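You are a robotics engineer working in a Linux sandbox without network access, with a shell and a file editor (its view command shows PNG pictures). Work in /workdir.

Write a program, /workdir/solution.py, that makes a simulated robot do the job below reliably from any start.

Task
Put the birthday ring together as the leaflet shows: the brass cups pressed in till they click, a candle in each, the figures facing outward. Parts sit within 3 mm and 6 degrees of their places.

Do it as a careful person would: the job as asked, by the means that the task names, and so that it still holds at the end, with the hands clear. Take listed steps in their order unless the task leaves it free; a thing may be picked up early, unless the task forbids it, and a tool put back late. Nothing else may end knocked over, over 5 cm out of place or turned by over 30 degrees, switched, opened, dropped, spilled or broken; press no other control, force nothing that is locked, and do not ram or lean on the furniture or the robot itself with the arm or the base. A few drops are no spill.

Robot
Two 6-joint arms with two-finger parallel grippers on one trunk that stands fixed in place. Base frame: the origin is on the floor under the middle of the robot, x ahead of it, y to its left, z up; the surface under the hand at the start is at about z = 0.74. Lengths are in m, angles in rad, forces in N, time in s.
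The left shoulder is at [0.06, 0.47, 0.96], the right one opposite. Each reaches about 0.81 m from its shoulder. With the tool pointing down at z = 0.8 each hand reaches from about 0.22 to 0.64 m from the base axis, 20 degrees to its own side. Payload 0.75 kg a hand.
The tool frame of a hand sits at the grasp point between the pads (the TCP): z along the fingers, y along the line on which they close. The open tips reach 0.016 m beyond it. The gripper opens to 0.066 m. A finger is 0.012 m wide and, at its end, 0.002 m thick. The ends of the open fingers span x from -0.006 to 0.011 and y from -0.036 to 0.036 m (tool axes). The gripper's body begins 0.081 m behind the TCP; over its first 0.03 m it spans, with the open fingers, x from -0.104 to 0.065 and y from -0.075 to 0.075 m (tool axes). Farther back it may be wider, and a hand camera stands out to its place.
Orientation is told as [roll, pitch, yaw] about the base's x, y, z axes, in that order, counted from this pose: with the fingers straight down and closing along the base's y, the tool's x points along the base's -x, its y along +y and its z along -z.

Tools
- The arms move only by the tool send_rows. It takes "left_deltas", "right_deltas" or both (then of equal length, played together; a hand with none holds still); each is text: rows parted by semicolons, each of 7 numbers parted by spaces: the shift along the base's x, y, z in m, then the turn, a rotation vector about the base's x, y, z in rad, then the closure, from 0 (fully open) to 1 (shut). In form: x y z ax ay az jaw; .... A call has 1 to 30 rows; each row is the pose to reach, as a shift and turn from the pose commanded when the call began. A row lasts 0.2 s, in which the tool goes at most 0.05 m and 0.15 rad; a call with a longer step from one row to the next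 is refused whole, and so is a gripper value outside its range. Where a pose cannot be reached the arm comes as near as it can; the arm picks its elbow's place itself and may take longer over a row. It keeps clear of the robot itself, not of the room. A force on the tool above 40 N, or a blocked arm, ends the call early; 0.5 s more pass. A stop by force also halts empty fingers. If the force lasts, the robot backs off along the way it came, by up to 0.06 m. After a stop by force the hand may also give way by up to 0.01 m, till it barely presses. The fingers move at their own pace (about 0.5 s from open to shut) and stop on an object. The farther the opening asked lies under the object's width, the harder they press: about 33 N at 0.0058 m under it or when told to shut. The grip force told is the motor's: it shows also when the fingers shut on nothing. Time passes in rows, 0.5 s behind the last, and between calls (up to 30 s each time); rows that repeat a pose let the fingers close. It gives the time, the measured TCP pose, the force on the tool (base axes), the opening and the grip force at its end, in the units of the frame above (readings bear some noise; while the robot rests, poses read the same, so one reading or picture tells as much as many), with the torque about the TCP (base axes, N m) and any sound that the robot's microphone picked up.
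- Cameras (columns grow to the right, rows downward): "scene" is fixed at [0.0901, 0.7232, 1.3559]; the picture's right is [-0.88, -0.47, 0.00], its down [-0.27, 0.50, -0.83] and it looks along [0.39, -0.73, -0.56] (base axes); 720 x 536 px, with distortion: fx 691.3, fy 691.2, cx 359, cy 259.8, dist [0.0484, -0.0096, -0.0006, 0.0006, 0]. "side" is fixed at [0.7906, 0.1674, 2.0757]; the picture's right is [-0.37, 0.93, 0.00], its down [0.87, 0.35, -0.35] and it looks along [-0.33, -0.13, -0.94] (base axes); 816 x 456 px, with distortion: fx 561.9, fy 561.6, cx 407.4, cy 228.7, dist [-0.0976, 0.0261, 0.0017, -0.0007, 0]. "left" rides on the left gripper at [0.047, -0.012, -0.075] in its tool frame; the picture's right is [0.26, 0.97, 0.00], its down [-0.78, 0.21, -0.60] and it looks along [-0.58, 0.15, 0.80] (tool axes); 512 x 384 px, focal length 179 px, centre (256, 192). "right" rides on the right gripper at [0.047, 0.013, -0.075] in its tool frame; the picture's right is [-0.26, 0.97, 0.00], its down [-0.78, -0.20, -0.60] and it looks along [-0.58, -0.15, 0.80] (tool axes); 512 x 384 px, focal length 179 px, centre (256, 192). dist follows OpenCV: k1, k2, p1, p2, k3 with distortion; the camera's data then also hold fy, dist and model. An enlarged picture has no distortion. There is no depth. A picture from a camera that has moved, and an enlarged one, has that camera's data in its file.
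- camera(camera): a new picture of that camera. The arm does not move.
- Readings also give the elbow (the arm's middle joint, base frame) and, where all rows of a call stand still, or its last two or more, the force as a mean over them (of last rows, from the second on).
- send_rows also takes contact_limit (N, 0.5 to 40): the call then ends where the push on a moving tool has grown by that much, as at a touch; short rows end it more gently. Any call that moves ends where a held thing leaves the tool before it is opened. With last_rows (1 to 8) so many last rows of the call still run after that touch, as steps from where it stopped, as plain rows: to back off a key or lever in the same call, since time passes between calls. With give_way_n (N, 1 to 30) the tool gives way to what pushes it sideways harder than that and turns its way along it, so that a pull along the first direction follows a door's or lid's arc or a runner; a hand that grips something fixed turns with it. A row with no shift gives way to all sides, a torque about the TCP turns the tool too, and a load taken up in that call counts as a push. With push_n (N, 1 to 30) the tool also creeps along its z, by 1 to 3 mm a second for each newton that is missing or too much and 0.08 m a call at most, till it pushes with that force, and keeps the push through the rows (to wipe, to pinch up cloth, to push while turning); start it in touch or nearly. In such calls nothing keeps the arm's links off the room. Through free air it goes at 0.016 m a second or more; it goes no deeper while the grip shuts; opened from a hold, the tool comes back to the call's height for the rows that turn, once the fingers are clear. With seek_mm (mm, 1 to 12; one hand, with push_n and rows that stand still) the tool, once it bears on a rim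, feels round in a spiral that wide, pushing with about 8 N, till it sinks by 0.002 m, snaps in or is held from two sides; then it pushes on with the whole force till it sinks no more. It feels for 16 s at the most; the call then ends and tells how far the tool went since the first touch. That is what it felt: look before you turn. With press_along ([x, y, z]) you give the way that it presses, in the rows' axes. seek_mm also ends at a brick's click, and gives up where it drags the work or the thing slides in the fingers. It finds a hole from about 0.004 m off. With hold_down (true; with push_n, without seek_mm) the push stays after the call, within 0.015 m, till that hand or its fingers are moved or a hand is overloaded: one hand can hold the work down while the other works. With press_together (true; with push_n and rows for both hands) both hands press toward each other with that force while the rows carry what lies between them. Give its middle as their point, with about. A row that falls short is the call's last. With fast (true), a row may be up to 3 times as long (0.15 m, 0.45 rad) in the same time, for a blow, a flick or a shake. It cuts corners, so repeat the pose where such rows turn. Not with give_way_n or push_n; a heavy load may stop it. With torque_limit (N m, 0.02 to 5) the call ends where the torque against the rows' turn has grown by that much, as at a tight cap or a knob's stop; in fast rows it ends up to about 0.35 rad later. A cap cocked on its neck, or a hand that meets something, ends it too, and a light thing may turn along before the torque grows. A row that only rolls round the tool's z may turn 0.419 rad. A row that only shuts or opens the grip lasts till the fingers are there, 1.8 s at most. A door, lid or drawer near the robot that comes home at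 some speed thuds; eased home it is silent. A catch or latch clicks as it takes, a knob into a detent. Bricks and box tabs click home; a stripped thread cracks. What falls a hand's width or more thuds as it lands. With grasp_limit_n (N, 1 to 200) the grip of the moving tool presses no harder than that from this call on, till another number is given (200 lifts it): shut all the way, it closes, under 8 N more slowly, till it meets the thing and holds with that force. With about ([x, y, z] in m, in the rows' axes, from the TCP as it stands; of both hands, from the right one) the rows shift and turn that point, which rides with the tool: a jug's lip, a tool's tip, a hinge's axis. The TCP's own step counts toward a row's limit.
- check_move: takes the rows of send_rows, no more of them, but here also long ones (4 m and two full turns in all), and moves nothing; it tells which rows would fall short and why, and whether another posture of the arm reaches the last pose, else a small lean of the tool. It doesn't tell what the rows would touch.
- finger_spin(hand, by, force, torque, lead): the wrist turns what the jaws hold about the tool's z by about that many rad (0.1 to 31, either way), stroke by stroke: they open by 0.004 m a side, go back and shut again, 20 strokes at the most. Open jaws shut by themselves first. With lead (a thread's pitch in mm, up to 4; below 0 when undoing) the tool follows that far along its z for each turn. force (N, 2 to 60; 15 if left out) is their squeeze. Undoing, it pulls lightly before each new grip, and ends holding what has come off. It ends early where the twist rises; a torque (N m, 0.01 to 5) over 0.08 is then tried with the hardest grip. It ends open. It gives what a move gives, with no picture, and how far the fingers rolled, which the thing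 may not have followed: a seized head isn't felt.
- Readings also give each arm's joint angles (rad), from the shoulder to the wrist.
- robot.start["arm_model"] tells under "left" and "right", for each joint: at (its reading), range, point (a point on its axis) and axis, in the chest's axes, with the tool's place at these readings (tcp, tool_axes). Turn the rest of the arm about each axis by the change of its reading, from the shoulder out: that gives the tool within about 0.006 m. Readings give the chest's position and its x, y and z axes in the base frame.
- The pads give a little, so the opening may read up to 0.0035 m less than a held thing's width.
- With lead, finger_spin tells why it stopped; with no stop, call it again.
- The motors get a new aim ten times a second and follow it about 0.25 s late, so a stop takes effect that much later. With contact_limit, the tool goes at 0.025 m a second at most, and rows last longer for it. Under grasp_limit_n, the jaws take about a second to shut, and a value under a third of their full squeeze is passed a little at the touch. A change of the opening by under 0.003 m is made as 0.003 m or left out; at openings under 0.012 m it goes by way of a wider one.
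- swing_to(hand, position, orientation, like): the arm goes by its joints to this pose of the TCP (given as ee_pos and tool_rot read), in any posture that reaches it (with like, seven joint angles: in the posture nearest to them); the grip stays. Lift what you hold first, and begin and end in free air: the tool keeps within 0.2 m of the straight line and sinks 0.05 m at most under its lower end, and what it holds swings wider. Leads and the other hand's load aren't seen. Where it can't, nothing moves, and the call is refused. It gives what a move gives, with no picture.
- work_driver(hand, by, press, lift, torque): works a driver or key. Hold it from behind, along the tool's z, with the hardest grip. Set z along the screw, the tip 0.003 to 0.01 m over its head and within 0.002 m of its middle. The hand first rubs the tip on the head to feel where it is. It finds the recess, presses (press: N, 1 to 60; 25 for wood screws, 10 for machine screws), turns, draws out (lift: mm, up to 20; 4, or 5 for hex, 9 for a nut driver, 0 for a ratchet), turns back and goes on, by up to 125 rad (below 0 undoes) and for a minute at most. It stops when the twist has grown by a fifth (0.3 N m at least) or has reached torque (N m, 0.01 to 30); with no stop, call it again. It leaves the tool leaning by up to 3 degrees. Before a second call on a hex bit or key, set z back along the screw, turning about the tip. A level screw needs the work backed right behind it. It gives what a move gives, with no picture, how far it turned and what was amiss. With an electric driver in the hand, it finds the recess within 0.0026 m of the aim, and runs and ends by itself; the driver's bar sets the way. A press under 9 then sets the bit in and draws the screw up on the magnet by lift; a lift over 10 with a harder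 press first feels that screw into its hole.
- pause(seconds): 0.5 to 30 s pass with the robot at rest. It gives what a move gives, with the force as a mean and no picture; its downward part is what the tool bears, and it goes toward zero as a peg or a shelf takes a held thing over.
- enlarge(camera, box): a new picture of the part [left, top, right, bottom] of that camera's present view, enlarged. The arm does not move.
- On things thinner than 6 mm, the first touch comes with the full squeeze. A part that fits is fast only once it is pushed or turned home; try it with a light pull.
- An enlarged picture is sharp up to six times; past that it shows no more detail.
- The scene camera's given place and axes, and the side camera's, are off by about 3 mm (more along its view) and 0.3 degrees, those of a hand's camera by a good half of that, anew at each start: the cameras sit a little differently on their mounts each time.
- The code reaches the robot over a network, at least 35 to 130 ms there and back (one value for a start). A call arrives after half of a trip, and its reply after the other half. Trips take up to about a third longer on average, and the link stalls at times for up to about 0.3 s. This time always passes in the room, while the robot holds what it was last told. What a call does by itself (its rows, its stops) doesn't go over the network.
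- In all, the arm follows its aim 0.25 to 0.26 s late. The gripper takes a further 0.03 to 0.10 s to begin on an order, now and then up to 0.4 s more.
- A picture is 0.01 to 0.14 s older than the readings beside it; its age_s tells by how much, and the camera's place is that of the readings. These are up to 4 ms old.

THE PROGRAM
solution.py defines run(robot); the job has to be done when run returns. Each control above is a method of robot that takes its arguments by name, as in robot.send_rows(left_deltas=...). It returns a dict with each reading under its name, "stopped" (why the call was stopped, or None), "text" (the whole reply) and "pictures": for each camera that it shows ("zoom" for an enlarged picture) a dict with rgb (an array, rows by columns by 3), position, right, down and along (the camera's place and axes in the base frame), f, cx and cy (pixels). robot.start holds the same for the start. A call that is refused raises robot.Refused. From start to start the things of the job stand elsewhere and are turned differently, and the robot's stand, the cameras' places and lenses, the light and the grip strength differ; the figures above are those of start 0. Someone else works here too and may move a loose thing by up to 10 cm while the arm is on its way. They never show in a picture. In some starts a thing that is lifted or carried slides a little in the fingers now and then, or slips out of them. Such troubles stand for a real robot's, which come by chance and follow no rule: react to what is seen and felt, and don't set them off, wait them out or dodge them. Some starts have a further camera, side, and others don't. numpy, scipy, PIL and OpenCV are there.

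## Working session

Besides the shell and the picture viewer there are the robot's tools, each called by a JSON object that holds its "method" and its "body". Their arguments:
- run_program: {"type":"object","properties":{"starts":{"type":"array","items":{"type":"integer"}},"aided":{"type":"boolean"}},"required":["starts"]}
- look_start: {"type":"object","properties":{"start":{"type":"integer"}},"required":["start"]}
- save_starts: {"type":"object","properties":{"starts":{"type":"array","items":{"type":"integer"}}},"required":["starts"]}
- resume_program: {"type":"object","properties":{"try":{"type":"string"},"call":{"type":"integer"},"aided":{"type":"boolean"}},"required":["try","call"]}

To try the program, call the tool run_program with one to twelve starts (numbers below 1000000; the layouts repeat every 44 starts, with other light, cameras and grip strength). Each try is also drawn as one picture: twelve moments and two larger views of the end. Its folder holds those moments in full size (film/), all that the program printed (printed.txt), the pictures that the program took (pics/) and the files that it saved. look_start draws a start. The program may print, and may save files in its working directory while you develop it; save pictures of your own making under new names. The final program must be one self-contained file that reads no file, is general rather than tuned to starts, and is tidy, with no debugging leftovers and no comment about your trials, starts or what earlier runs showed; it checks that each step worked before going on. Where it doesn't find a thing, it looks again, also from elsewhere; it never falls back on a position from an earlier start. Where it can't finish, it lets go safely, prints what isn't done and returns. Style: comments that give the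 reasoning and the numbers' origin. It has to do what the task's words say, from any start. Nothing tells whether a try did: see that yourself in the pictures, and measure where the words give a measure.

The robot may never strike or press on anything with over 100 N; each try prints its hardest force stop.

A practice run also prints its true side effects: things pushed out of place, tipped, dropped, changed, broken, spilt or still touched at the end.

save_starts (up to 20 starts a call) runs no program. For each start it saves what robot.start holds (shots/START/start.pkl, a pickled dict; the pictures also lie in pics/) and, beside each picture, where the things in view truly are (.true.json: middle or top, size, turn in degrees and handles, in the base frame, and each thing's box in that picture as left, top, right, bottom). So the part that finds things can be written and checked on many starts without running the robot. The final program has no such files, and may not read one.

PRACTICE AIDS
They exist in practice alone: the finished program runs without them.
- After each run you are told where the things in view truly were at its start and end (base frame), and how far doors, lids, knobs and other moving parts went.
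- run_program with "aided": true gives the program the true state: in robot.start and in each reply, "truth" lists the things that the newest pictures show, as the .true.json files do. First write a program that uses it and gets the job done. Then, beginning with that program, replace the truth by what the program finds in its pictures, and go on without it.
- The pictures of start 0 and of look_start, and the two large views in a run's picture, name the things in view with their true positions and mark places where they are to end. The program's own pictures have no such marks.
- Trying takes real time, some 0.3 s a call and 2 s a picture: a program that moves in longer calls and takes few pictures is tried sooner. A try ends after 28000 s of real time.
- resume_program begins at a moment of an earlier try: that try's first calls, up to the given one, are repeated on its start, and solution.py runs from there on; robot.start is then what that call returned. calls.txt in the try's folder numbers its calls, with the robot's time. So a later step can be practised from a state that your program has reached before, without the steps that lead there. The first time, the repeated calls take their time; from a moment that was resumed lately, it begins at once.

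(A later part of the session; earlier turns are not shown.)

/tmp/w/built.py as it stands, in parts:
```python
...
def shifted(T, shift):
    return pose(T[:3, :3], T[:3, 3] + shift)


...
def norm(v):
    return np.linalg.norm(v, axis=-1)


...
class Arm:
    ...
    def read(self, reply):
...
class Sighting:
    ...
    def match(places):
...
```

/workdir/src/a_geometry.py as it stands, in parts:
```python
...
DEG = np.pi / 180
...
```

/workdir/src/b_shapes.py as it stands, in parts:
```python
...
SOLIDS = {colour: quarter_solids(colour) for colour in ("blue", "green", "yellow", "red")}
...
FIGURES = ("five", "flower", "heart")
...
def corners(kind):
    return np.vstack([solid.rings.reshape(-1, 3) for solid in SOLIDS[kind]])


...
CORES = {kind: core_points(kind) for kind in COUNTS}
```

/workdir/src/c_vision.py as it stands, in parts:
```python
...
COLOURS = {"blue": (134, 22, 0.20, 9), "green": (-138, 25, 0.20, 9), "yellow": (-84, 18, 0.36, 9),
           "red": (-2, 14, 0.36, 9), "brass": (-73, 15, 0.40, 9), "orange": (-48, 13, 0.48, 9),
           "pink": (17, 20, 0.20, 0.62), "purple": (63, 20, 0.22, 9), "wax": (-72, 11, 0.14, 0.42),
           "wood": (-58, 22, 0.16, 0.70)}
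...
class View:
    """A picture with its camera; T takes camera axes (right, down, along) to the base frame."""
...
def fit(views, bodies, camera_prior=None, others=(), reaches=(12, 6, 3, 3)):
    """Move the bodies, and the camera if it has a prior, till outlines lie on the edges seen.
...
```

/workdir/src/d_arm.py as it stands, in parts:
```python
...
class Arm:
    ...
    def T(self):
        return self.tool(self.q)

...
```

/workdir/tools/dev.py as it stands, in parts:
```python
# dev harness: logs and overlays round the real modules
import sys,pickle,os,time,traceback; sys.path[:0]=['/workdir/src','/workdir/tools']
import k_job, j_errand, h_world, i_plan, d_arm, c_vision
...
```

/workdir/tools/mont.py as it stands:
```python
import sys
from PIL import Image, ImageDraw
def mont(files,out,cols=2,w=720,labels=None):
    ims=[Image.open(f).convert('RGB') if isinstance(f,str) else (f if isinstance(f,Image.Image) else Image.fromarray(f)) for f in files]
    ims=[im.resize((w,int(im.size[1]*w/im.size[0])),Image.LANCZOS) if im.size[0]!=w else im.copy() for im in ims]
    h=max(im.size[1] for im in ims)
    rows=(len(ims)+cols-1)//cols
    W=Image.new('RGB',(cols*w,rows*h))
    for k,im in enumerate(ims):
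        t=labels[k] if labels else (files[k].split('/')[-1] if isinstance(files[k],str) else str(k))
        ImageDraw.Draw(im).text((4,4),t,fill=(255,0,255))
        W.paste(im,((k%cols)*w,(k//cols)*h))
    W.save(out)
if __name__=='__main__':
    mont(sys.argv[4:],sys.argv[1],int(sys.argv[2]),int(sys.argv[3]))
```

```bash
cd /workdir && rm -f /tmp/w/m.png; python3 tools/mont.py /tmp/w/m.png 3 480 runs/057_start2/o092candle.jpg runs/057_start2/o098candle.jpg runs/057_start20/o027red.jpg runs/057_start20/o028red.jpg runs/057_start5/o129heart.jpg && sed -n 1,336p src/c_vision.py | sed -n '/^class Body/,$p'
```

```text
class Body:
    """A shape whose pose is being fitted, with what was known of that pose before.

    Sunk is the length of its foot that may be hidden in a hole. Cups holds the poses, in a
    quarter's own frame, of the cups that sit in it.
    """

    def __init__(self, kind, T, prior, sunk=-1.0):
        self.kind, self.T, self.before, self.prior, self.sunk = kind, T.copy(), T.copy(), prior, sunk
        self.cups = []
        self.count = self.matched = 0

    def pieces(self):
        return [self] + [Body("cup", self.T @ seat, None, DEPTH["cup"] + 0.5 * MM) for seat in self.cups]

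    @property
    def score(self):
        """The share of the outline in view that lies on edges of the right colour."""
        return self.matched / max(self.count, 12)


def outline_points(view, body, cover, low_cover, spacing=4.0):
    """Points on a body's outline: places, outward normals in the picture, and their colours.

    Cover marks the pixels where something hides the body, low_cover where only its foot.
    """
    solids = SOLIDS[body.kind]
    eye = apply(inverse(body.T), view.T[:3, 3])
    own = view.draw(solids, body.T)
    found = []
    for solid in solids:
        a, b = (apply(body.T, ends) for ends in solid.contour(eye))
        keep = (view.depth(a) > 0.01) & (view.depth(b) > 0.01)
        a, b = a[keep], b[keep]
        along = view.project(b) - view.project(a)
        length = np.minimum(norm(along), 300)
        ends = np.cumsum(length)
        if len(ends) == 0 or ends[-1] < spacing:
            continue
        at = np.arange(spacing / 2, ends[-1], max(spacing, ends[-1] / 400))
        edge = np.searchsorted(ends, at)
        points = b[edge] + (a - b)[edge] * ((ends[edge] - at) / length[edge])[:, None]
        normals = unit(along[edge])[:, ::-1] * [-1, 1]
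        keep = (~view.lookup(own, view.project(points) + 2.0 * normals)
                & ((points - body.T[:3, 3]) @ body.T[:3, 2] > body.sunk))
        found.append((points[keep], normals[keep], solid.colour))
    if body.kind in QUARTERS:
        found += [hole_points(view, body.T, hole, spacing) for hole in HOLES]
    if body.kind == "cup" and eye[2] > 0.5 * norm(eye) and view.f / norm(eye) > 2500:
        found = cup_points(view, body.T, *found[0][:2], spacing)
    result = []
    for points, normals, colour in found:
        pixels = view.project(points)
        keep = (view.inside(pixels, 4) & ~view.lookup(cover, pixels)
                & ~(view.lookup(low_cover, pixels) & (points[:, 2] < TABLE + RING_HEIGHT - 4 * MM)))
        if keep.any():
            result.append((points[keep], normals[keep], colour))
    return result


def hole_points(view, T, hole, spacing):
    """The rim of a hole's dark bore, which on the near side may hide behind the chamfer."""
    eye = apply(inverse(T), view.T[:3, 3]) - hole
    size = view.f * HOLE_RADIUS / norm(eye)
    if eye[2] < 0.3 * norm(eye) or size < 5 or view.depth(apply(T, hole)) < 0.02:
        return np.zeros((0, 3)), np.zeros((0, 2)), "dark"
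    out = round_about(size, spacing)
    upper = (out @ eye - HOLE_RADIUS > eye[2])[:, None]
    local = hole + out * HOLE_RADIUS + np.where(upper, out * CHAMFER, -UP * CHAMFER)
    return *circle_points(view, T, local, out), "dark"


def cup_points(view, T, points, normals, spacing):
    """From close above, a cup's wall mirrors what lies round it, so only its edges tell: the rim,
    the mouth of its dark bore, and what shows of the bore's floor, which gives the tilt."""
    eye = apply(inverse(T), view.T[:3, 3])
    wall = apply(inverse(T), points)[:, 2] < CUP_HEIGHT - 0.5 * MM
    found = [(points[wall], normals[wall], "any")]
    for radius, depth, colour in ((CUP_RIM, 0, "any"), (CUP_MOUTH, 0, "dark"), (CUP_FLOOR, DEPTH["candle"], "any")):
        out = round_about(view.f * radius / norm(eye), spacing)
        local = out * radius + UP * (CUP_HEIGHT - depth)
        at_mouth = local + (eye - local) * depth / (eye[2] - local[0, 2])
        shown = (norm(at_mouth[:, :2]) < CUP_MOUTH - 0.6 * MM) | (depth == 0)
        found.append((*circle_points(view, T, local[shown], out[shown]), colour))
    return found


def round_about(size, spacing):
    """Level directions that are evenly spaced round a circle of this radius in pixels."""
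    angle = np.linspace(0, 2 * np.pi, int(np.clip(2 * np.pi * size / spacing, 8, 48)), endpoint=False)
    return np.c_[np.cos(angle), np.sin(angle), 0 * angle]


def circle_points(view, T, local, out):
    points = apply(T, local)
    along = view.project(apply(T, local + 0.1 * MM * cross(UP, out))) - view.project(points)
    return points, unit(along)[:, ::-1] * [-1, 1]


def find_edges(view, pixels, normals, colour, reach):
    """For each outline point, the distance along its normal to the best edge, and its quality."""
    half = 2
    step = max(reach / 24, 1.0)
    count = int(np.ceil(reach / step))
    t = np.arange(-count - half - 1, count + half + 2) * step
    line = pixels[:, None] + t[None, :, None] * normals[:, None]
    across = (normals[:, ::-1] * [-1, 1])[:, None]
    rgb = (view.sample(line - across) + view.sample(line) + view.sample(line + across)) / 3
    index = np.arange(half + 1, len(t) - half - 1)
    inner, outer = rgb[:, index - half], rgb[:, index + half]
    level = np.log(rgb + 12)
    slope = norm(level[:, index + 1] - level[:, index - 1])
    strength = slope / (slope + 0.12)
    if colour == "any":
        quality = strength ** 2
    elif colour == "dark":
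        fits = np.clip((np.log(outer.sum(-1) + 30) - np.log(inner.sum(-1) + 30)) / 0.25, 0, 1)
        quality = strength * fits
    else:
        like = likeness(rgb, colour)
        within = np.maximum(like[:, index - half], like[:, index - half - 1])
        beyond = np.minimum(like[:, index + half], like[:, index + half + 1])
        # Against a background of a like colour only the edge itself tells, so it counts less.
        quality = strength * within * (1 - 0.7 * beyond)
    best = np.argmax(quality * (1 - 0.35 * (t[index] / (count * step)) ** 2), 1)
    rows = np.arange(len(best))
    # The edge lies where the blend from the inner to the outer colour changes fastest.
    blend = (rgb * unit(outer - inner)[rows, best][:, None]).sum(-1)
    rise = np.maximum(np.diff(blend, axis=1), 0)
    window = index[best][:, None] + np.arange(-half, half)
    weight = rise[rows[:, None], window] ** 2 + 1e-9
    offset = ((t[window] + step / 2) * weight).sum(1) / weight.sum(1)
    return offset, quality[rows, best]


def fit(views, bodies, camera_prior=None, others=(), reaches=(12, 6, 3, 3)):
    """Move the bodies, and the camera if it has a prior, till outlines lie on the edges seen.

    With a camera prior, all views come from one place. The search narrows through reaches (pixels).
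    Others are (kind, pose) of things that may stand in front. Returns the information matrix.
    """
    start = views[0].T.copy()
    size = 6 * (len(bodies) + 1)
    for reach in reaches:
        matches = []
        for view in views:
            eye = view.T[:3, 3]
            things = [(piece, body) for body in bodies for piece in body.pieces()]
            things += [(Body(kind, T, None), None) for kind, T in others]
            things.sort(key=lambda thing: nearness(thing[0], eye))
            cover = view.hidden.copy()
            masks = [view.draw(SOLIDS[piece.kind], piece.T) for piece, _ in things]
            low = [lies_low(piece) for piece, _ in things]
            for i, (piece, body) in enumerate(things):
                if body is not None:
                    low_cover = sum((mask for j, mask in enumerate(masks) if low[i] and low[j] and j != i),
                                    np.zeros_like(cover))
                    for points, normals, colour in outline_points(view, piece, cover, low_cover):
                        pixels = view.project(points)
                        offset, quality = find_edges(view, pixels, normals, colour, reach)
                        matches.append((view, body, apply(inverse(body.T), points), normals,
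                                        pixels + offset[:, None] * normals, quality))
                if not low[i]:
                    cover |= cv2.dilate(masks[i], np.ones((5, 5), np.uint8))
        for softness in (0.6, 0.3, 0.15):
            H, g = np.zeros((size, size)), np.zeros(size)
            H[:6, :6] = np.eye(6) * 1e14 if camera_prior is None else camera_prior
            g[:6] = -H[:6, :6] @ difference(views[0].T, start)
            for i, body in enumerate(bodies):
                k = slice(6 * i + 6, 6 * i + 12)
                H[k, k], g[k] = body.prior, -body.prior @ difference(body.T, body.before)
                body.count = body.matched = 0
            for view, body, local, normals, edges, quality in matches:
                points = apply(body.T, local)
                pixels = view.project(points)
                miss = ((edges - pixels) * normals).sum(1)
                slant = ((pixels - view.centre) * normals).sum(1, keepdims=True)
                push = np.c_[normals * view.f, -slant] @ view.T[:3, :3].T / view.depth(points)[:, None]
                J = np.c_[-push, -cross(points - view.T[:3, 3], push),
                          push, cross(points - body.T[:3, 3], push)]
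                # An edge is good to about a pixel, and a shape to 0.2 mm; neighbours err alike.
                grain = np.hypot(0.7, 0.2 * MM * view.f / view.depth(points))
                scale = np.maximum(grain, softness * reach)
                weight = (np.clip((quality - 0.08) / 0.3, 0, 1) / (1 + (miss / scale) ** 2) ** 2
                          / (2 * scale) ** 2)
                # Glare and rounded edges make a whole outline up to 0.3 mm too wide or narrow,
                # which must not be taken for distance; so what that explains is left out.
                swell = 0.25 * MM * view.f / view.depth(points)
                weighted = J.T * weight
                weighted -= np.outer(weighted @ swell, weight * swell) / (1 + weight @ swell ** 2)
                k = np.r_[0:6, 6 * bodies.index(body) + 6 + np.arange(6)]
                H[np.ix_(k, k)] += weighted @ J
                g[k] += weighted @ miss
                body.count += len(miss)
                body.matched += int(((np.abs(miss) < 2 * grain) & (quality > 0.15)).sum())
            step = np.linalg.solve(H, g)
            if camera_prior is not None:
                camera = nudged(views[0].T, step[:6])
                for view in views:
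                    view.T = camera
            for i, body in enumerate(bodies):
                body.T = nudged(body.T, step[6 * i + 6:6 * i + 12])
    return H


def lies_low(body):
    return body.kind in QUARTERS and body.T[2, 3] < TABLE + 4 * MM


def nearness(body, eye):
    """Sorts things from front to back; quarters on the table lie under everything else."""
    if lies_low(body):
        return 10.0
    return norm(body.T[:2, 3] - eye[:2]) - 5 * max(body.T[2, 3] - TABLE, 0)
```

View /tmp/w/m.png

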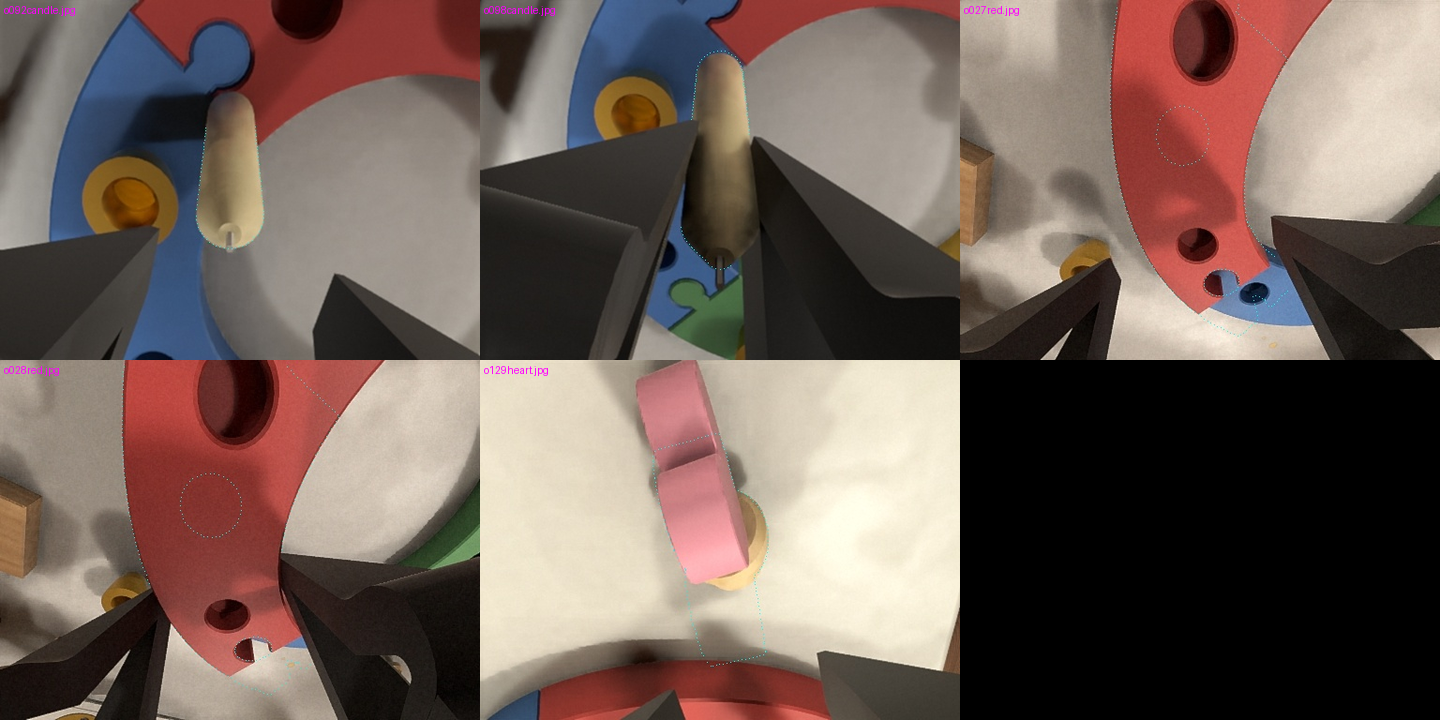

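```bash
cd /workdir && cat > /tmp/w/hull.py <<'E'
import sys; sys.path[:0]=['/workdir/src']
from b_shapes import *
from scipy.spatial import ConvexHull
for kind in FIGURES:
    P=corners(kind); core=CORES[kind]
    plate=len(core)*25*12*1.25; peg=np.pi*64*12+np.pi*121*5
    com=(core.mean(0)*plate+np.array([0,0,.0095])*peg)/(plate+peg)
    print(kind,com*1000)
    for axis,R in (('y',rot_y),('x',rot_x)):
        a=np.arange(-180,180); h=np.array([(R(t*DEG)@com)[2]-(P@R(t*DEG).T)[:,2].min() for t in a])*1000
        print('  ',axis,[(int(a[i]),round(h[i],1),round(min(max(h[(i+np.arange(25))%360]),max(h[(i-np.arange(25))%360]))-h[i],1)) for i in range(360) if h[i]<h[i-1] and h[i]<=h[(i+1)%360]])
E
python3 /tmp/w/hull.py; python3 - <<'E'
import glob,re,numpy as np,collections
S=collections.defaultdict(list)
for f in glob.glob('/workdir/runs/0[345]*/log.txt'):
    if '/057' in f or '/055' in f: continue
    L=open(f).read().split('\n')
    for i,l in enumerate(L):
        if l.startswith('  picked') or l.startswith('   dip'):
            j=i-1; sc=[]
            while L[j].strip().startswith('refit'): j-=1
            m=re.match(r'\s+fit o\d+ (\w+) ([\d.]+)/',L[j])
            if m: S[m[1],l.split()[0]].append((float(m[2]),f.split('/')[3]))
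for k,v in sorted(S.items()):
    v.sort(); x=np.array([a for a,_ in v]); print(k,len(v),np.percentile(x,[1,5,25,50]).round(2),v[:3])
E
```

```text
five [-0.7058422   0.         31.98107395]
   y [(-180, np.float64(30.0), np.float64(1.9)), (-91, np.float64(11.8), np.float64(7.0)), (-89, np.float64(11.8), np.float64(7.9)), (0, np.float64(32.0), np.float64(0.6)), (86, np.float64(13.2), np.float64(8.1)), (92, np.float64(13.2), np.float64(6.5))]
   x [(-180, np.float64(30.0), np.float64(0.6)), (-96, np.float64(9.1), np.float64(8.1)), (0, np.float64(32.0), np.float64(0.8)), (96, np.float64(9.1), np.float64(8.1))]
flower [ 0.          0.         29.89160178]
   y [(-150, np.float64(24.5), np.float64(0.5)), (-89, np.float64(19.6), np.float64(0.1)), (-67, np.float64(19.0), np.float64(0.8)), (0, np.float64(29.9), np.float64(0.8)), (67, np.float64(19.0), np.float64(0.8)), (89, np.float64(19.6), np.float64(0.1)), (150, np.float64(24.5), np.float64(0.5))]
   x [(-180, np.float64(27.1), np.float64(0.7)), (-97, np.float64(9.3), np.float64(6.8)), (0, np.float64(29.9), np.float64(0.8)), (97, np.float64(9.3), np.float64(6.8))]
heart [ 0.          0.         26.47296003]
   y [(-180, np.float64(21.5), np.float64(3.2)), (-132, np.float64(25.4), np.float64(0.0)), (-70, np.float64(16.3), np.float64(5.1)), (0, np.float64(26.5), np.float64(0.9)), (70, np.float64(16.3), np.float64(5.1)), (132, np.float64(25.4), np.float64(0.0))]
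   x [(-180, np.float64(21.5), np.float64(0.8)), (-98, np.float64(9.2), np.float64(5.6)), (0, np.float64(26.5), np.float64(0.9)), (98, np.float64(9.2), np.float64(5.6))]
('blue', 'dip') 164 [0.69 0.77 0.89 0.95] [(0.28, '030_start5'), (0.67, '042_start19'), (0.7, '042_start19')]
('blue', 'picked') 71 [0.76 0.82 0.93 0.96] [(0.68, '044_start40'), (0.79, '044_start43'), (0.79, '056_start307')]
('candle', 'dip') 305 [0.59 0.75 0.9  0.95] [(0.57, '043_start29'), (0.58, '036_start10'), (0.59, '042_start21')]
('candle', 'picked') 311 [0.68 0.81 0.94 0.97] [(0.66, '053_start7'), (0.67, '053_start7'), (0.68, '036_start14')]
('cup', 'dip') 311 [0.77 0.86 0.93 0.97] [(0.72, '054_start14'), (0.73, '043_start26'), (0.76, '042_start20')]
('cup', 'picked') 399 [0.8  0.87 0.95 0.98] [(0.16, '053_start14'), (0.63, '054_start14'), (0.72, '043_start29')]
('five', 'dip') 72 [0.77 0.81 0.93 0.96] [(0.77, '036_start16'), (0.77, '056_start280'), (0.79, '044_start40')]
('five', 'picked') 85 [0.56 0.72 0.83 0.88] [(0.49, '056_start306'), (0.57, '043_start27'), (0.57, '044_start37')]
('flower', 'dip') 62 [0.73 0.78 0.92 0.96] [(0.68, '036_start11'), (0.76, '032_start7'), (0.77, '030_start6')]
('flower', 'picked') 88 [0.74 0.83 0.93 0.98] [(0.51, '043_start33'), (0.78, '044_start39'), (0.8, '043_start31')]
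('green', 'dip') 249 [0.69 0.84 0.93 0.96] [(0.29, '053_start7'), (0.6, '042_start21'), (0.68, '030_start6')]
('green', 'picked') 73 [0.8  0.84 0.88 0.95] [(0.79, '043_start30'), (0.81, '044_start41'), (0.83, '044_start40')]
('heart', 'dip') 60 [0.48 0.79 0.97 0.99] [(0.43, '044_start43'), (0.51, '056_start301'), (0.76, '036_start11')]
('heart', 'picked') 89 [0.43 0.91 0.95 0.98] [(0.32, '042_start24'), (0.45, '056_start288'), (0.81, '056_start280')]
('red', 'dip') 211 [0.46 0.78 0.92 0.96] [(0.39, '030_start6'), (0.41, '030_start5'), (0.46, '036_start12')]
('red', 'picked') 85 [0.39 0.84 0.92 0.95] [(0.27, '053_start4'), (0.41, '056_start280'), (0.83, '043_start33')]
('yellow', 'dip') 154 [0.73 0.82 0.93 0.96] [(0.68, '030_start6'), (0.72, '056_start265'), (0.73, '056_start265')]
('yellow', 'picked') 78 [0.81 0.85 0.93 0.95] [(0.74, '030_start6'), (0.83, '053_start13'), (0.84, '054_start13')]
```

```bash
cd /workdir && grep -h "made out" runs/*/log.txt runs/*/printed.txt 2>/dev/null | sort | uniq -c; grep -l "made out" runs/*/log.txt; sed -n '1,/^class Body/p' src/c_vision.py | sed -n '1,75p'; for r in 043_start29 036_start10 042_start21; do grep -E "fit o[0-9]+ candle 0.[56]" runs/$r/log.txt | sed "s/^/$r/"; done
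```

```text
      6 PRINT Looking again, since the candle cannot be made out in the fingers.
      9 PRINT Looking again, since the green quarter cannot be made out in the fingers.
      1 PRINT Looking again, since the heart cannot be made out in the fingers.
      4 PRINT Looking again, since the red quarter cannot be made out in the fingers.
      1 PRINT Looking again, since the yellow quarter cannot be made out in the fingers.
     11 PRINT Trying again: the cup cannot be made out in the fingers.
     11 Trying again: the cup cannot be made out in the fingers.
runs/023_start0/log.txt
runs/026_start3/log.txt
runs/026_start4/log.txt
runs/026_start5/log.txt
runs/043_start29/log.txt
runs/054_start4/log.txt
runs/057_start2/log.txt
runs/057_start20/log.txt
runs/057_start33/log.txt
from b_shapes import *


# ---------------------------------------------------------------- pictures

# Hue and strength of each colour in the plane (log R/G, log B/G), with the table as white:
# hue, half width of the hue (degrees), and the strengths between which it is that colour.
# Yellow lies at -78 degrees, but turns to -95 where bright light burns out its red.
COLOURS = {"blue": (134, 22, 0.20, 9), "green": (-138, 25, 0.20, 9), "yellow": (-84, 18, 0.36, 9),
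           "red": (-2, 14, 0.36, 9), "brass": (-73, 15, 0.40, 9), "orange": (-48, 13, 0.48, 9),
           "pink": (17, 20, 0.20, 0.62), "purple": (63, 20, 0.22, 9), "wax": (-72, 11, 0.14, 0.42),
           "wood": (-58, 22, 0.16, 0.70)}


def chroma(rgb):
    level = np.log(rgb + 8.0)      # the 8 keeps the grain of dark pixels from counting as colour
    return level[..., 0] - level[..., 1], level[..., 2] - level[..., 1]


def likeness(rgb, colour):
    """How much white-balanced pixels look like a colour, from 0 to 1."""
    hue, width, weakest, strongest = COLOURS[colour]
    a, b = chroma(rgb)
    strength = np.hypot(a, b)
    off = np.abs(wrap(np.arctan2(b, a) - hue * DEG)) / (width * DEG)
    return (np.clip(2.0 - 1.5 * off, 0, 1) * np.clip((strength / weakest - 0.7) / 0.6, 0, 1)
            * np.clip((1.15 - strength / strongest) / 0.3, 0, 1))


class View:
    """A picture with its camera; T takes camera axes (right, down, along) to the base frame."""

    def __init__(self, picture, white):
        self.T = pose(np.c_[picture["right"], picture["down"], picture["along"]], picture["position"])
        u, _, vt = np.linalg.svd(self.T[:3, :3])
        self.T[:3, :3] = u @ vt
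        self.f = picture["f"]
        self.centre = np.array([picture["cx"], picture["cy"]]) - 0.5
        self.raw = np.asarray(picture["rgb"])
        self.size = np.array(self.raw.shape[1::-1])
        self.hidden = np.zeros(self.raw.shape[:2], np.uint8)
        self.balance(white)

    def balance(self, white):
        # Burnt-out pixels have lost the light's colour cast, so they are left as they are.
        rgb = cv2.GaussianBlur(self.raw.astype(np.float32), (0, 0), 0.6)
        burnt = np.clip((rgb.min(2, keepdims=True) - 205) / 45, 0, 1)
        self.rgb = (rgb / (white + burnt * (1 - white))).astype(np.float32)
        self.maps = {}

    def likeness(self, colour):
        if colour not in self.maps:
            self.maps[colour] = (255 * likeness(self.rgb, colour)).astype(np.uint8)
        return self.maps[colour].astype(np.float32) / 255

    def project(self, points):
        local = (points - self.T[:3, 3]) @ self.T[:3, :3]
        return local[..., :2] / np.maximum(local[..., 2:], 0.003) * self.f + self.centre

    def depth(self, points):
        return (points - self.T[:3, 3]) @ self.T[:3, 2]

    def ray(self, pixels):
        d = (np.asarray(pixels, float) - self.centre) / self.f
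        return np.concatenate([d, np.ones_like(d[..., :1])], -1) @ self.T[:3, :3].T

    def on_plane(self, pixels, z):
        d = self.ray(pixels)
        return self.T[:3, 3] + d * ((z - self.T[2, 3]) / np.minimum(d[..., 2:], -1e-3))

    def inside(self, pixels, border=0):
        return ((pixels >= border) & (pixels <= self.size - 1 - border)).all(-1)

    def sample(self, pixels, image=None):
        """The picture's values on a two-dimensional array of pixels."""
043_start29   fit o88 candle 0.50/74 [-0.1 -0.  -0.  -1.1  2.5 -0. ]
043_start29   fit o93 candle 0.57/74 [-0.3 -0.2 -0.1 -2.5  4.5  0.1]
036_start10   fit o63 candle 0.58/36 [ 0.   0.   0.2 -1.   1.   0.1]
042_start21   fit o87 candle 0.59/99 [  0.2  -0.4   0.1 -11.9  -0.6   0. ]
```

```bash
cd /workdir && rm -f /tmp/w/m.png; python3 tools/mont.py /tmp/w/m.png 4 400 runs/043_start29/o088candle.jpg runs/043_start29/o093candle.jpg runs/036_start10/o063candle.jpg runs/042_start21/o087candle.jpg; grep -n -B4 -A6 "made out" runs/054_start4/log.txt runs/057_start33/log.txt | cut -c1-200
```

```text
runs/054_start4/log.txt-225-   fit o86 candle 0.95/79 [-0.2  0.  -0.5 -1.4 -3.8  0. ]
runs/054_start4/log.txt-226-  picked w 10.4 held off [ 0.2  0.   0.2  2.1 -3.4 -0. ]
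runs/054_start4/log.txt-227-   fit o87 red 0.99/246 [ 1.  -0.7  0.  -0.3 -0.  13.9]
runs/054_start4/log.txt-228-   fit o88 candle 0.52/79 [ 0.   0.  -0.1 -0.5  0.2 -0. ]
runs/054_start4/log.txt:229:PRINT Looking again, since the candle cannot be made out in the fingers.
runs/054_start4/log.txt-230-GIVE UP holds True w 10.4
runs/054_start4/log.txt-231-   fit o89 candle 0.99/79 [-0.1  0.  -0.2  0.3 -0.2  0. ]
runs/054_start4/log.txt-232-   dip 3 calls [-0.4 -0.4 -2.9 -1.4  5.1  1.1] F [-14.9, -0.7, 1.4]
runs/054_start4/log.txt-233-   sink 3 calls, to seat 11.1 went [  1.8  -0.  -11.8  -0.   -5.    2.5] F [-8.7, -0.2, 10.7]
runs/054_start4/log.txt-234-   let go, moved since grasp [ 2.2 -0.3  0.1  0.8  4.8  3.8]
runs/054_start4/log.txt-235-STEP call 568 t 863 a candle in the red quarter ring [354.8 -14.9] -147
--
runs/057_start33/log.txt-478-STEP call 1247 t 2271 a heart in the red quarter ring [387.9 -23.9] -120
runs/057_start33/log.txt-479-  pick heart right lean 54 w 42.0 final True  [ 416.7 -190.3] -> [ 378.1 -105.4] elbow 2.16 2.05 LYING
runs/057_start33/log.txt-480-   fit o149 heart 0.99/210 [  2.4  -2.   -0.  -32.6   8.1 -18.9]
runs/057_start33/log.txt-481-   fit o150 heart 0.12/169 [ 0.2  0.2  0.7  8.  -1.7 -1.6]
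runs/057_start33/log.txt:482:PRINT Looking again, since the heart cannot be made out in the fingers.
runs/057_start33/log.txt-483-GIVE UP holds True w 40.599999999999994
runs/057_start33/log.txt-484-    >> 1255 send_rows stopped in row 1 (right hand): the held thing left the tool; the commanded pose is now the measured one
runs/057_start33/log.txt-485-GIVE UP holds False w 0.0
runs/057_start33/log.txt-486-FIND AGAIN heart call 1258
runs/057_start33/log.txt-487-   truth ([0.41, -0.224, 0.75], 99, -175.0)
runs/057_start33/log.txt-488-   find heart 3 [97 93 0.410,-0.195,0.752 t99]
```

View /tmp/w/m.png

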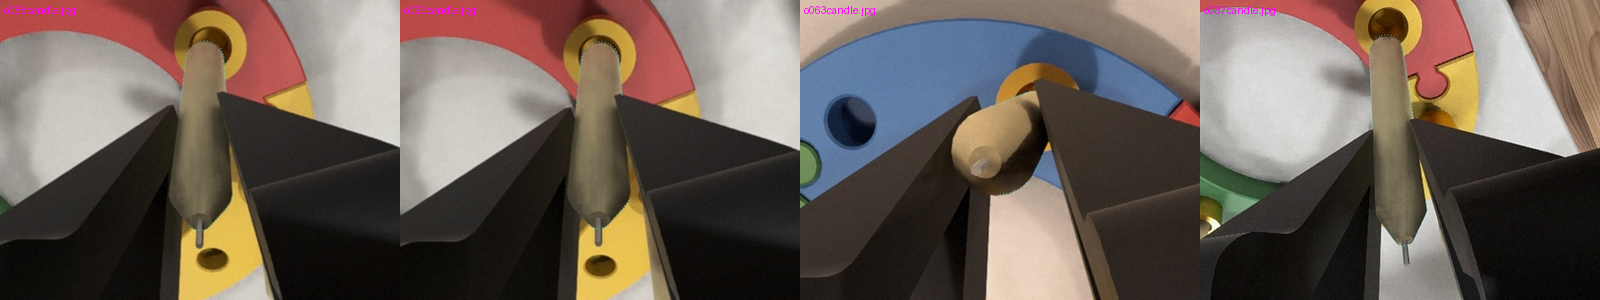

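```bash
cd /workdir && sed -n '/^class HandView/,/^def /p' src/d_arm.py src/c_vision.py | head -70; cat > /tmp/w/wax.py <<'E'
import sys,glob,re,pickle,copy; sys.path[:0]=['/workdir/src','/workdir/tools']
from k_job import *
import c_vision
def load(f):
    d=pickle.load(open(f,'rb'))
    v=View(dict(right=[1,0,0],down=[0,1,0],along=[0,0,1],position=[0,0,0],f=d['f'],cx=d['centre'][0]+.5,cy=d['centre'][1]+.5,rgb=cv2.imdecode(d['raw'],1)),d['white'])
    v.T=d['T']; v.hidden=cv2.imdecode(d['hidden'],0); return v,d
recs=[]
for f in sorted(glob.glob('/workdir/runs/05[467]*/log.txt')+glob.glob('/workdir/runs/04[23]*/log.txt')):
    for l in open(f):
        m=re.match(r'\s+fit o(\d+) candle ([\d.]+)/\d+ \[[^\]]*\]$',l.strip('\n'))
        if m: recs.append((float(m[2]),f.replace('log.txt','v%03d.pkl'%int(m[1]))))
recs.sort(); recs=recs[:45]+recs[45::25]
COLOURS['tinted']=(-62,45,0.10,0.9)
out=[]
for s,f in recs:
    v,d=load(f)
    held=d['args'][0] is None
    row=[]
    for col in ('wax','tinted','any'):
        SOLIDS['candle'][0].colour=col; T=v.T.copy()
        b=copy.deepcopy(d['bodies']); fit([v],b,*d['args']); v.T=T
        if col=='wax': T0=b[0].T
        ax=d['tool'][:3,:3]
        c=copy.deepcopy(d['bodies']); c[0].T=c[0].before=shifted(c[0].T,ax@[.008,0,0]); fit([v],c,*d['args']); v.T=T
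        row.append('%.2f d%.1f (%.2f d%.1f)'%(b[0].score,norm(b[0].T[:3,3]-T0[:3,3])*1000,c[0].score,norm(c[0].T[:3,3]-T0[:3,3])*1000))
    print(f[14:],'H' if held else 'R',*row,sep='  ')
E
python3 /tmp/w/wax.py
```

```text
class HandView(View):
    """A picture from a hand's camera, in which the fingers hide their part."""

    def __init__(self, arm, picture):
        super().__init__(picture, arm.white)
        self.arm, self.q, self.width = arm, arm.q, arm.width
        self.place()

    def place(self):
        """Put the camera where the arm's calibration has it."""
        tool = self.arm.tool(self.q)
        self.T = tool @ self.arm.eye
        fingers = self.draw(finger_solids(self.width), tool)
        self.hidden = cv2.dilate(fingers, np.ones((2 * int(self.f / 90) + 1,) * 2, np.uint8))

    @property
    def tool(self):
        """The tool's pose that goes with the camera's, which a fit may have corrected."""
        return self.T @ inverse(self.arm.eye)


def tool_axes(yaw, lean=0.0, toward=0.0):
057_start33/v082.pkl  R  0.00 d0.0 (0.00 d8.0)  0.03 d0.1 (0.03 d8.0)  0.06 d0.5 (0.10 d7.7)
057_start12/v074.pkl  R  0.74 d0.0 (0.26 d7.8)  0.58 d0.3 (0.38 d7.5)  0.79 d2.3 (0.39 d7.9)
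057_start2/v093.pkl  H  0.46 d0.0 (0.14 d8.5)  0.95 d0.2 (0.21 d8.1)  0.99 d0.2 (0.36 d7.3)
043_start29/v088.pkl  H  0.48 d0.0 (0.05 d8.0)  0.96 d0.2 (0.30 d8.1)  0.97 d0.2 (0.32 d8.0)
057_start2/v101.pkl  H  0.51 d0.0 (0.18 d8.5)  0.96 d0.1 (0.15 d6.8)  0.97 d0.1 (0.23 d7.5)
057_start2/v104.pkl  H  0.53 d0.0 (0.23 d7.4)  0.95 d0.6 (0.27 d5.7)  0.99 d0.5 (0.52 d3.4)
057_start2/v099.pkl  H  0.50 d0.0 (0.16 d8.1)  0.96 d0.4 (0.26 d6.6)  0.99 d0.4 (0.31 d8.9)
057_start2/v102.pkl  H  0.47 d0.0 (0.13 d8.3)  0.95 d0.1 (0.17 d6.6)  0.97 d0.3 (0.46 d4.3)
054_start4/v088.pkl  H  0.54 d0.0 (0.09 d7.9)  0.96 d0.1 (0.31 d7.0)  0.97 d0.1 (0.48 d5.5)
057_start2/v095.pkl  H  0.57 d0.0 (0.13 d8.2)  0.97 d0.0 (0.19 d7.9)  0.99 d0.1 (0.26 d8.8)
057_start2/v105.pkl  H  0.56 d0.0 (0.20 d7.7)  0.96 d0.4 (0.30 d6.1)  0.99 d0.4 (0.54 d3.8)
057_start33/v096.pkl  H  0.56 d0.0 (0.18 d5.1)  0.71 d1.5 (0.18 d5.1)  0.67 d3.0 (0.41 d5.0)
057_start2/v098.pkl  H  0.56 d0.0 (0.18 d8.0)  0.95 d0.4 (0.28 d6.5)  0.99 d0.4 (0.29 d8.9)
043_start29/v093.pkl  H  0.55 d0.0 (0.04 d7.6)  0.96 d0.6 (0.22 d6.8)  0.99 d0.6 (0.43 d6.6)
057_start9/v076.pkl  R  0.57 d0.0 (0.85 d3.5)  0.58 d0.0 (0.86 d4.3)  1.00 d1.4 (1.00 d3.1)
042_start21/v087.pkl  H  0.59 d0.0 (0.18 d7.2)  0.99 d0.4 (0.45 d7.3)  0.98 d0.4 (0.53 d6.8)
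054_start4/v093.pkl  H  0.56 d0.0 (0.15 d7.0)  0.97 d0.1 (0.40 d6.4)  0.99 d0.1 (0.62 d7.4)
057_start12/v078.pkl  H  0.61 d0.0 (0.27 d8.2)  0.57 d0.4 (0.37 d6.4)  0.55 d0.4 (0.39 d7.8)
057_start12/v083.pkl  H  0.65 d0.0 (0.30 d8.7)  0.68 d0.2 (0.28 d8.7)  0.68 d0.2 (0.34 d8.7)
054_start0/v083.pkl  H  0.64 d0.0 (0.19 d6.8)  1.00 d0.1 (0.36 d8.6)  1.00 d0.1 (0.45 d6.7)
056_start278/v078.pkl  H  0.56 d0.0 (0.14 d8.3)  1.00 d0.3 (0.24 d8.5)  1.00 d0.3 (0.66 d8.7)
057_start9/v097.pkl  H  0.59 d0.0 (0.23 d7.3)  0.63 d0.1 (0.27 d8.9)  0.78 d0.5 (0.38 d8.9)
056_start271/v091.pkl  H  0.63 d0.0 (0.33 d5.9)  0.89 d0.4 (0.51 d5.9)  0.99 d0.8 (0.63 d6.2)
057_start9/v094.pkl  H  0.66 d0.0 (0.17 d6.4)  0.67 d0.1 (0.21 d6.2)  0.71 d0.2 (0.29 d6.0)
054_start14/v118.pkl  H  0.62 d0.0 (0.25 d7.5)  0.84 d0.0 (0.58 d7.7)  1.00 d0.0 (0.60 d7.7)
057_start12/v090.pkl  H  0.71 d0.0 (0.08 d9.2)  0.64 d0.9 (0.18 d8.9)  0.67 d0.9 (0.18 d8.9)
042_start24/v090.pkl  H  0.67 d0.0 (0.21 d6.8)  0.99 d0.0 (0.56 d8.2)  0.99 d0.1 (0.59 d8.0)
054_start0/v105.pkl  H  0.72 d0.0 (0.19 d6.4)  0.96 d0.4 (0.44 d8.0)  0.98 d0.4 (0.41 d8.1)
054_start14/v103.pkl  H  0.74 d0.0 (0.05 d8.1)  0.82 d0.1 (0.16 d7.9)  1.00 d0.1 (0.19 d7.9)
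057_start5/v084.pkl  R  0.67 d0.0 (0.68 d4.2)  0.79 d0.2 (0.80 d3.8)  0.84 d0.2 (0.72 d5.1)
056_start277/v079.pkl  H  0.67 d0.0 (0.16 d7.9)  0.96 d0.0 (0.17 d8.0)  0.87 d0.0 (0.37 d9.1)
057_start12/v112.pkl  H  0.67 d0.0 (0.18 d6.5)  0.98 d1.2 (0.45 d4.4)  0.99 d1.2 (0.56 d5.2)
056_start288/v088.pkl  H  0.76 d0.0 (0.34 d5.5)  0.97 d0.1 (0.49 d7.2)  0.98 d0.1 (0.62 d7.6)
057_start12/v073.pkl  H  0.71 d0.0 (0.62 d2.8)  0.71 d0.1 (0.41 d5.7)  0.73 d0.3 (0.56 d5.6)
057_start12/v077.pkl  R  0.70 d0.0 (0.70 d4.2)  0.67 d0.1 (0.68 d4.0)  0.68 d0.5 (0.80 d4.3)
057_start5/v085.pkl  H  0.73 d0.0 (0.24 d7.1)  0.76 d0.0 (0.21 d7.9)  0.78 d0.0 (0.44 d7.5)
057_start12/v091.pkl  R  0.74 d0.0 (0.85 d4.2)  0.72 d0.0 (0.84 d4.2)  0.62 d2.0 (0.87 d4.2)
057_start5/v087.pkl  H  0.74 d0.0 (0.38 d5.7)  0.76 d0.0 (0.46 d5.7)  0.76 d0.0 (0.57 d5.7)
043_start28/v093.pkl  H  0.75 d0.0 (0.19 d6.2)  0.97 d0.2 (0.34 d8.9)  1.00 d0.2 (0.70 d8.9)
043_start32/v083.pkl  H  0.77 d0.0 (0.43 d3.4)  0.92 d0.2 (0.41 d8.7)  0.92 d0.1 (0.71 d4.3)
056_start307/v108.pkl  H  0.74 d0.0 (0.15 d6.1)  0.98 d0.7 (0.43 d4.7)  0.98 d0.7 (0.59 d5.0)
057_start9/v093.pkl  R  0.82 d0.0 (0.72 d2.9)  0.83 d0.7 (0.81 d2.9)  0.86 d0.7 (0.79 d2.9)
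042_start23/v102.pkl  H  0.75 d0.0 (0.08 d6.8)  0.97 d0.2 (0.38 d5.9)  0.99 d0.2 (0.54 d6.5)
056_start277/v099.pkl  H  0.76 d0.0 (0.54 d4.2)  0.95 d0.0 (0.44 d6.4)  0.95 d0.0 (0.50 d7.8)
043_start30/v077.pkl  H  0.81 d0.0 (0.32 d6.3)  0.97 d0.1 (0.46 d6.9)  1.00 d0.1 (0.57 d6.5)
043_start31/v082.pkl  H  0.75 d0.0 (0.58 d3.0)  0.99 d0.2 (0.63 d7.3)  1.00 d0.2 (0.64 d7.0)
057_start9/v082.pkl  H  0.84 d0.0 (0.33 d7.6)  0.96 d0.0 (0.32 d7.3)  0.99 d0.0 (0.54 d3.0)
056_start282/v081.pkl  H  0.88 d0.0 (0.12 d8.0)  0.84 d0.0 (0.08 d8.3)  0.80 d0.0 (0.15 d8.3)
043_start33/v074.pkl  H  0.87 d0.0 (0.38 d6.6)  0.70 d0.1 (0.46 d7.5)  0.79 d0.9 (0.60 d7.5)
042_start19/v088.pkl  H  0.93 d0.0 (0.71 d5.2)  0.83 d0.2 (0.54 d8.9)  0.91 d0.0 (0.61 d10.6)
043_start33/v071.pkl  H  0.95 d0.0 (0.37 d5.9)  0.98 d0.0 (0.38 d6.2)  0.99 d0.0 (0.57 d9.7)
057_start9/v100.pkl  H  0.92 d0.0 (0.10 d7.3)  0.73 d0.3 (0.27 d6.3)  0.87 d0.1 (0.20 d5.3)
056_start282/v078.pkl  H  0.95 d0.0 (0.36 d4.6)  0.97 d0.0 (0.30 d4.9)  0.99 d0.0 (0.45 d7.0)
043_start30/v065.pkl  H  0.92 d0.0 (0.17 d6.7)  0.94 d0.0 (0.47 d4.8)  0.97 d0.0 (0.54 d4.4)
056_start301/v079.pkl  H  0.96 d0.0 (0.35 d5.6)  0.97 d0.0 (0.50 d7.5)  0.96 d0.0 (0.60 d7.2)
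042_start22/v079.pkl  H  0.97 d0.0 (0.18 d7.5)  0.91 d0.0 (0.33 d10.8)  0.99 d0.0 (0.65 d5.8)
043_start29/v080.pkl  R  0.97 d0.0 (0.96 d1.7)  0.74 d0.1 (0.52 d5.5)  0.86 d0.0 (0.50 d5.3)
054_start4/v065.pkl  R  0.97 d0.0 (0.97 d1.5)  0.86 d0.0 (0.76 d2.0)  0.94 d0.0 (0.76 d3.0)
056_start306/v099.pkl  R  0.99 d0.0 (0.76 d3.2)  0.99 d0.0 (0.51 d5.9)  1.00 d0.0 (0.63 d4.6)
042_start23/v080.pkl  H  0.96 d0.0 (0.34 d9.0)  0.80 d0.3 (0.56 d5.9)  0.88 d0.1 (0.64 d5.8)
054_start13/v076.pkl  R  0.98 d0.0 (0.83 d2.4)  0.75 d0.4 (0.64 d3.2)  0.90 d0.1 (0.73 d2.6)
056_start280/v092.pkl  R  0.98 d0.0 (0.98 d3.0)  0.98 d0.1 (0.99 d3.0)  0.98 d0.1 (0.99 d3.0)
057_start9/v084.pkl  R  0.98 d0.0 (0.81 d2.4)  0.97 d0.0 (0.82 d2.6)  0.99 d0.0 (0.84 d2.2)
043_start32/v081.pkl  H  1.00 d0.0 (0.17 d7.1)  1.00 d0.2 (0.33 d6.4)  1.00 d0.1 (0.50 d6.8)
056_start282/v091.pkl  H  0.98 d0.0 (0.72 d3.2)  0.96 d0.1 (0.60 d5.6)  0.95 d0.0 (0.69 d4.9)
042_start24/v067.pkl  H  0.92 d0.0 (0.14 d7.2)  0.97 d0.3 (0.18 d6.4)  0.97 d0.0 (0.30 d6.2)
054_start13/v086.pkl  R  1.00 d0.0 (1.00 d3.7)  0.99 d0.0 (0.98 d3.6)  0.99 d0.1 (0.97 d3.6)
056_start282/v080.pkl  R  1.00 d0.0 (0.12 d9.4)  1.00 d0.1 (0.43 d7.8)  1.00 d0.0 (0.39 d7.9)
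```

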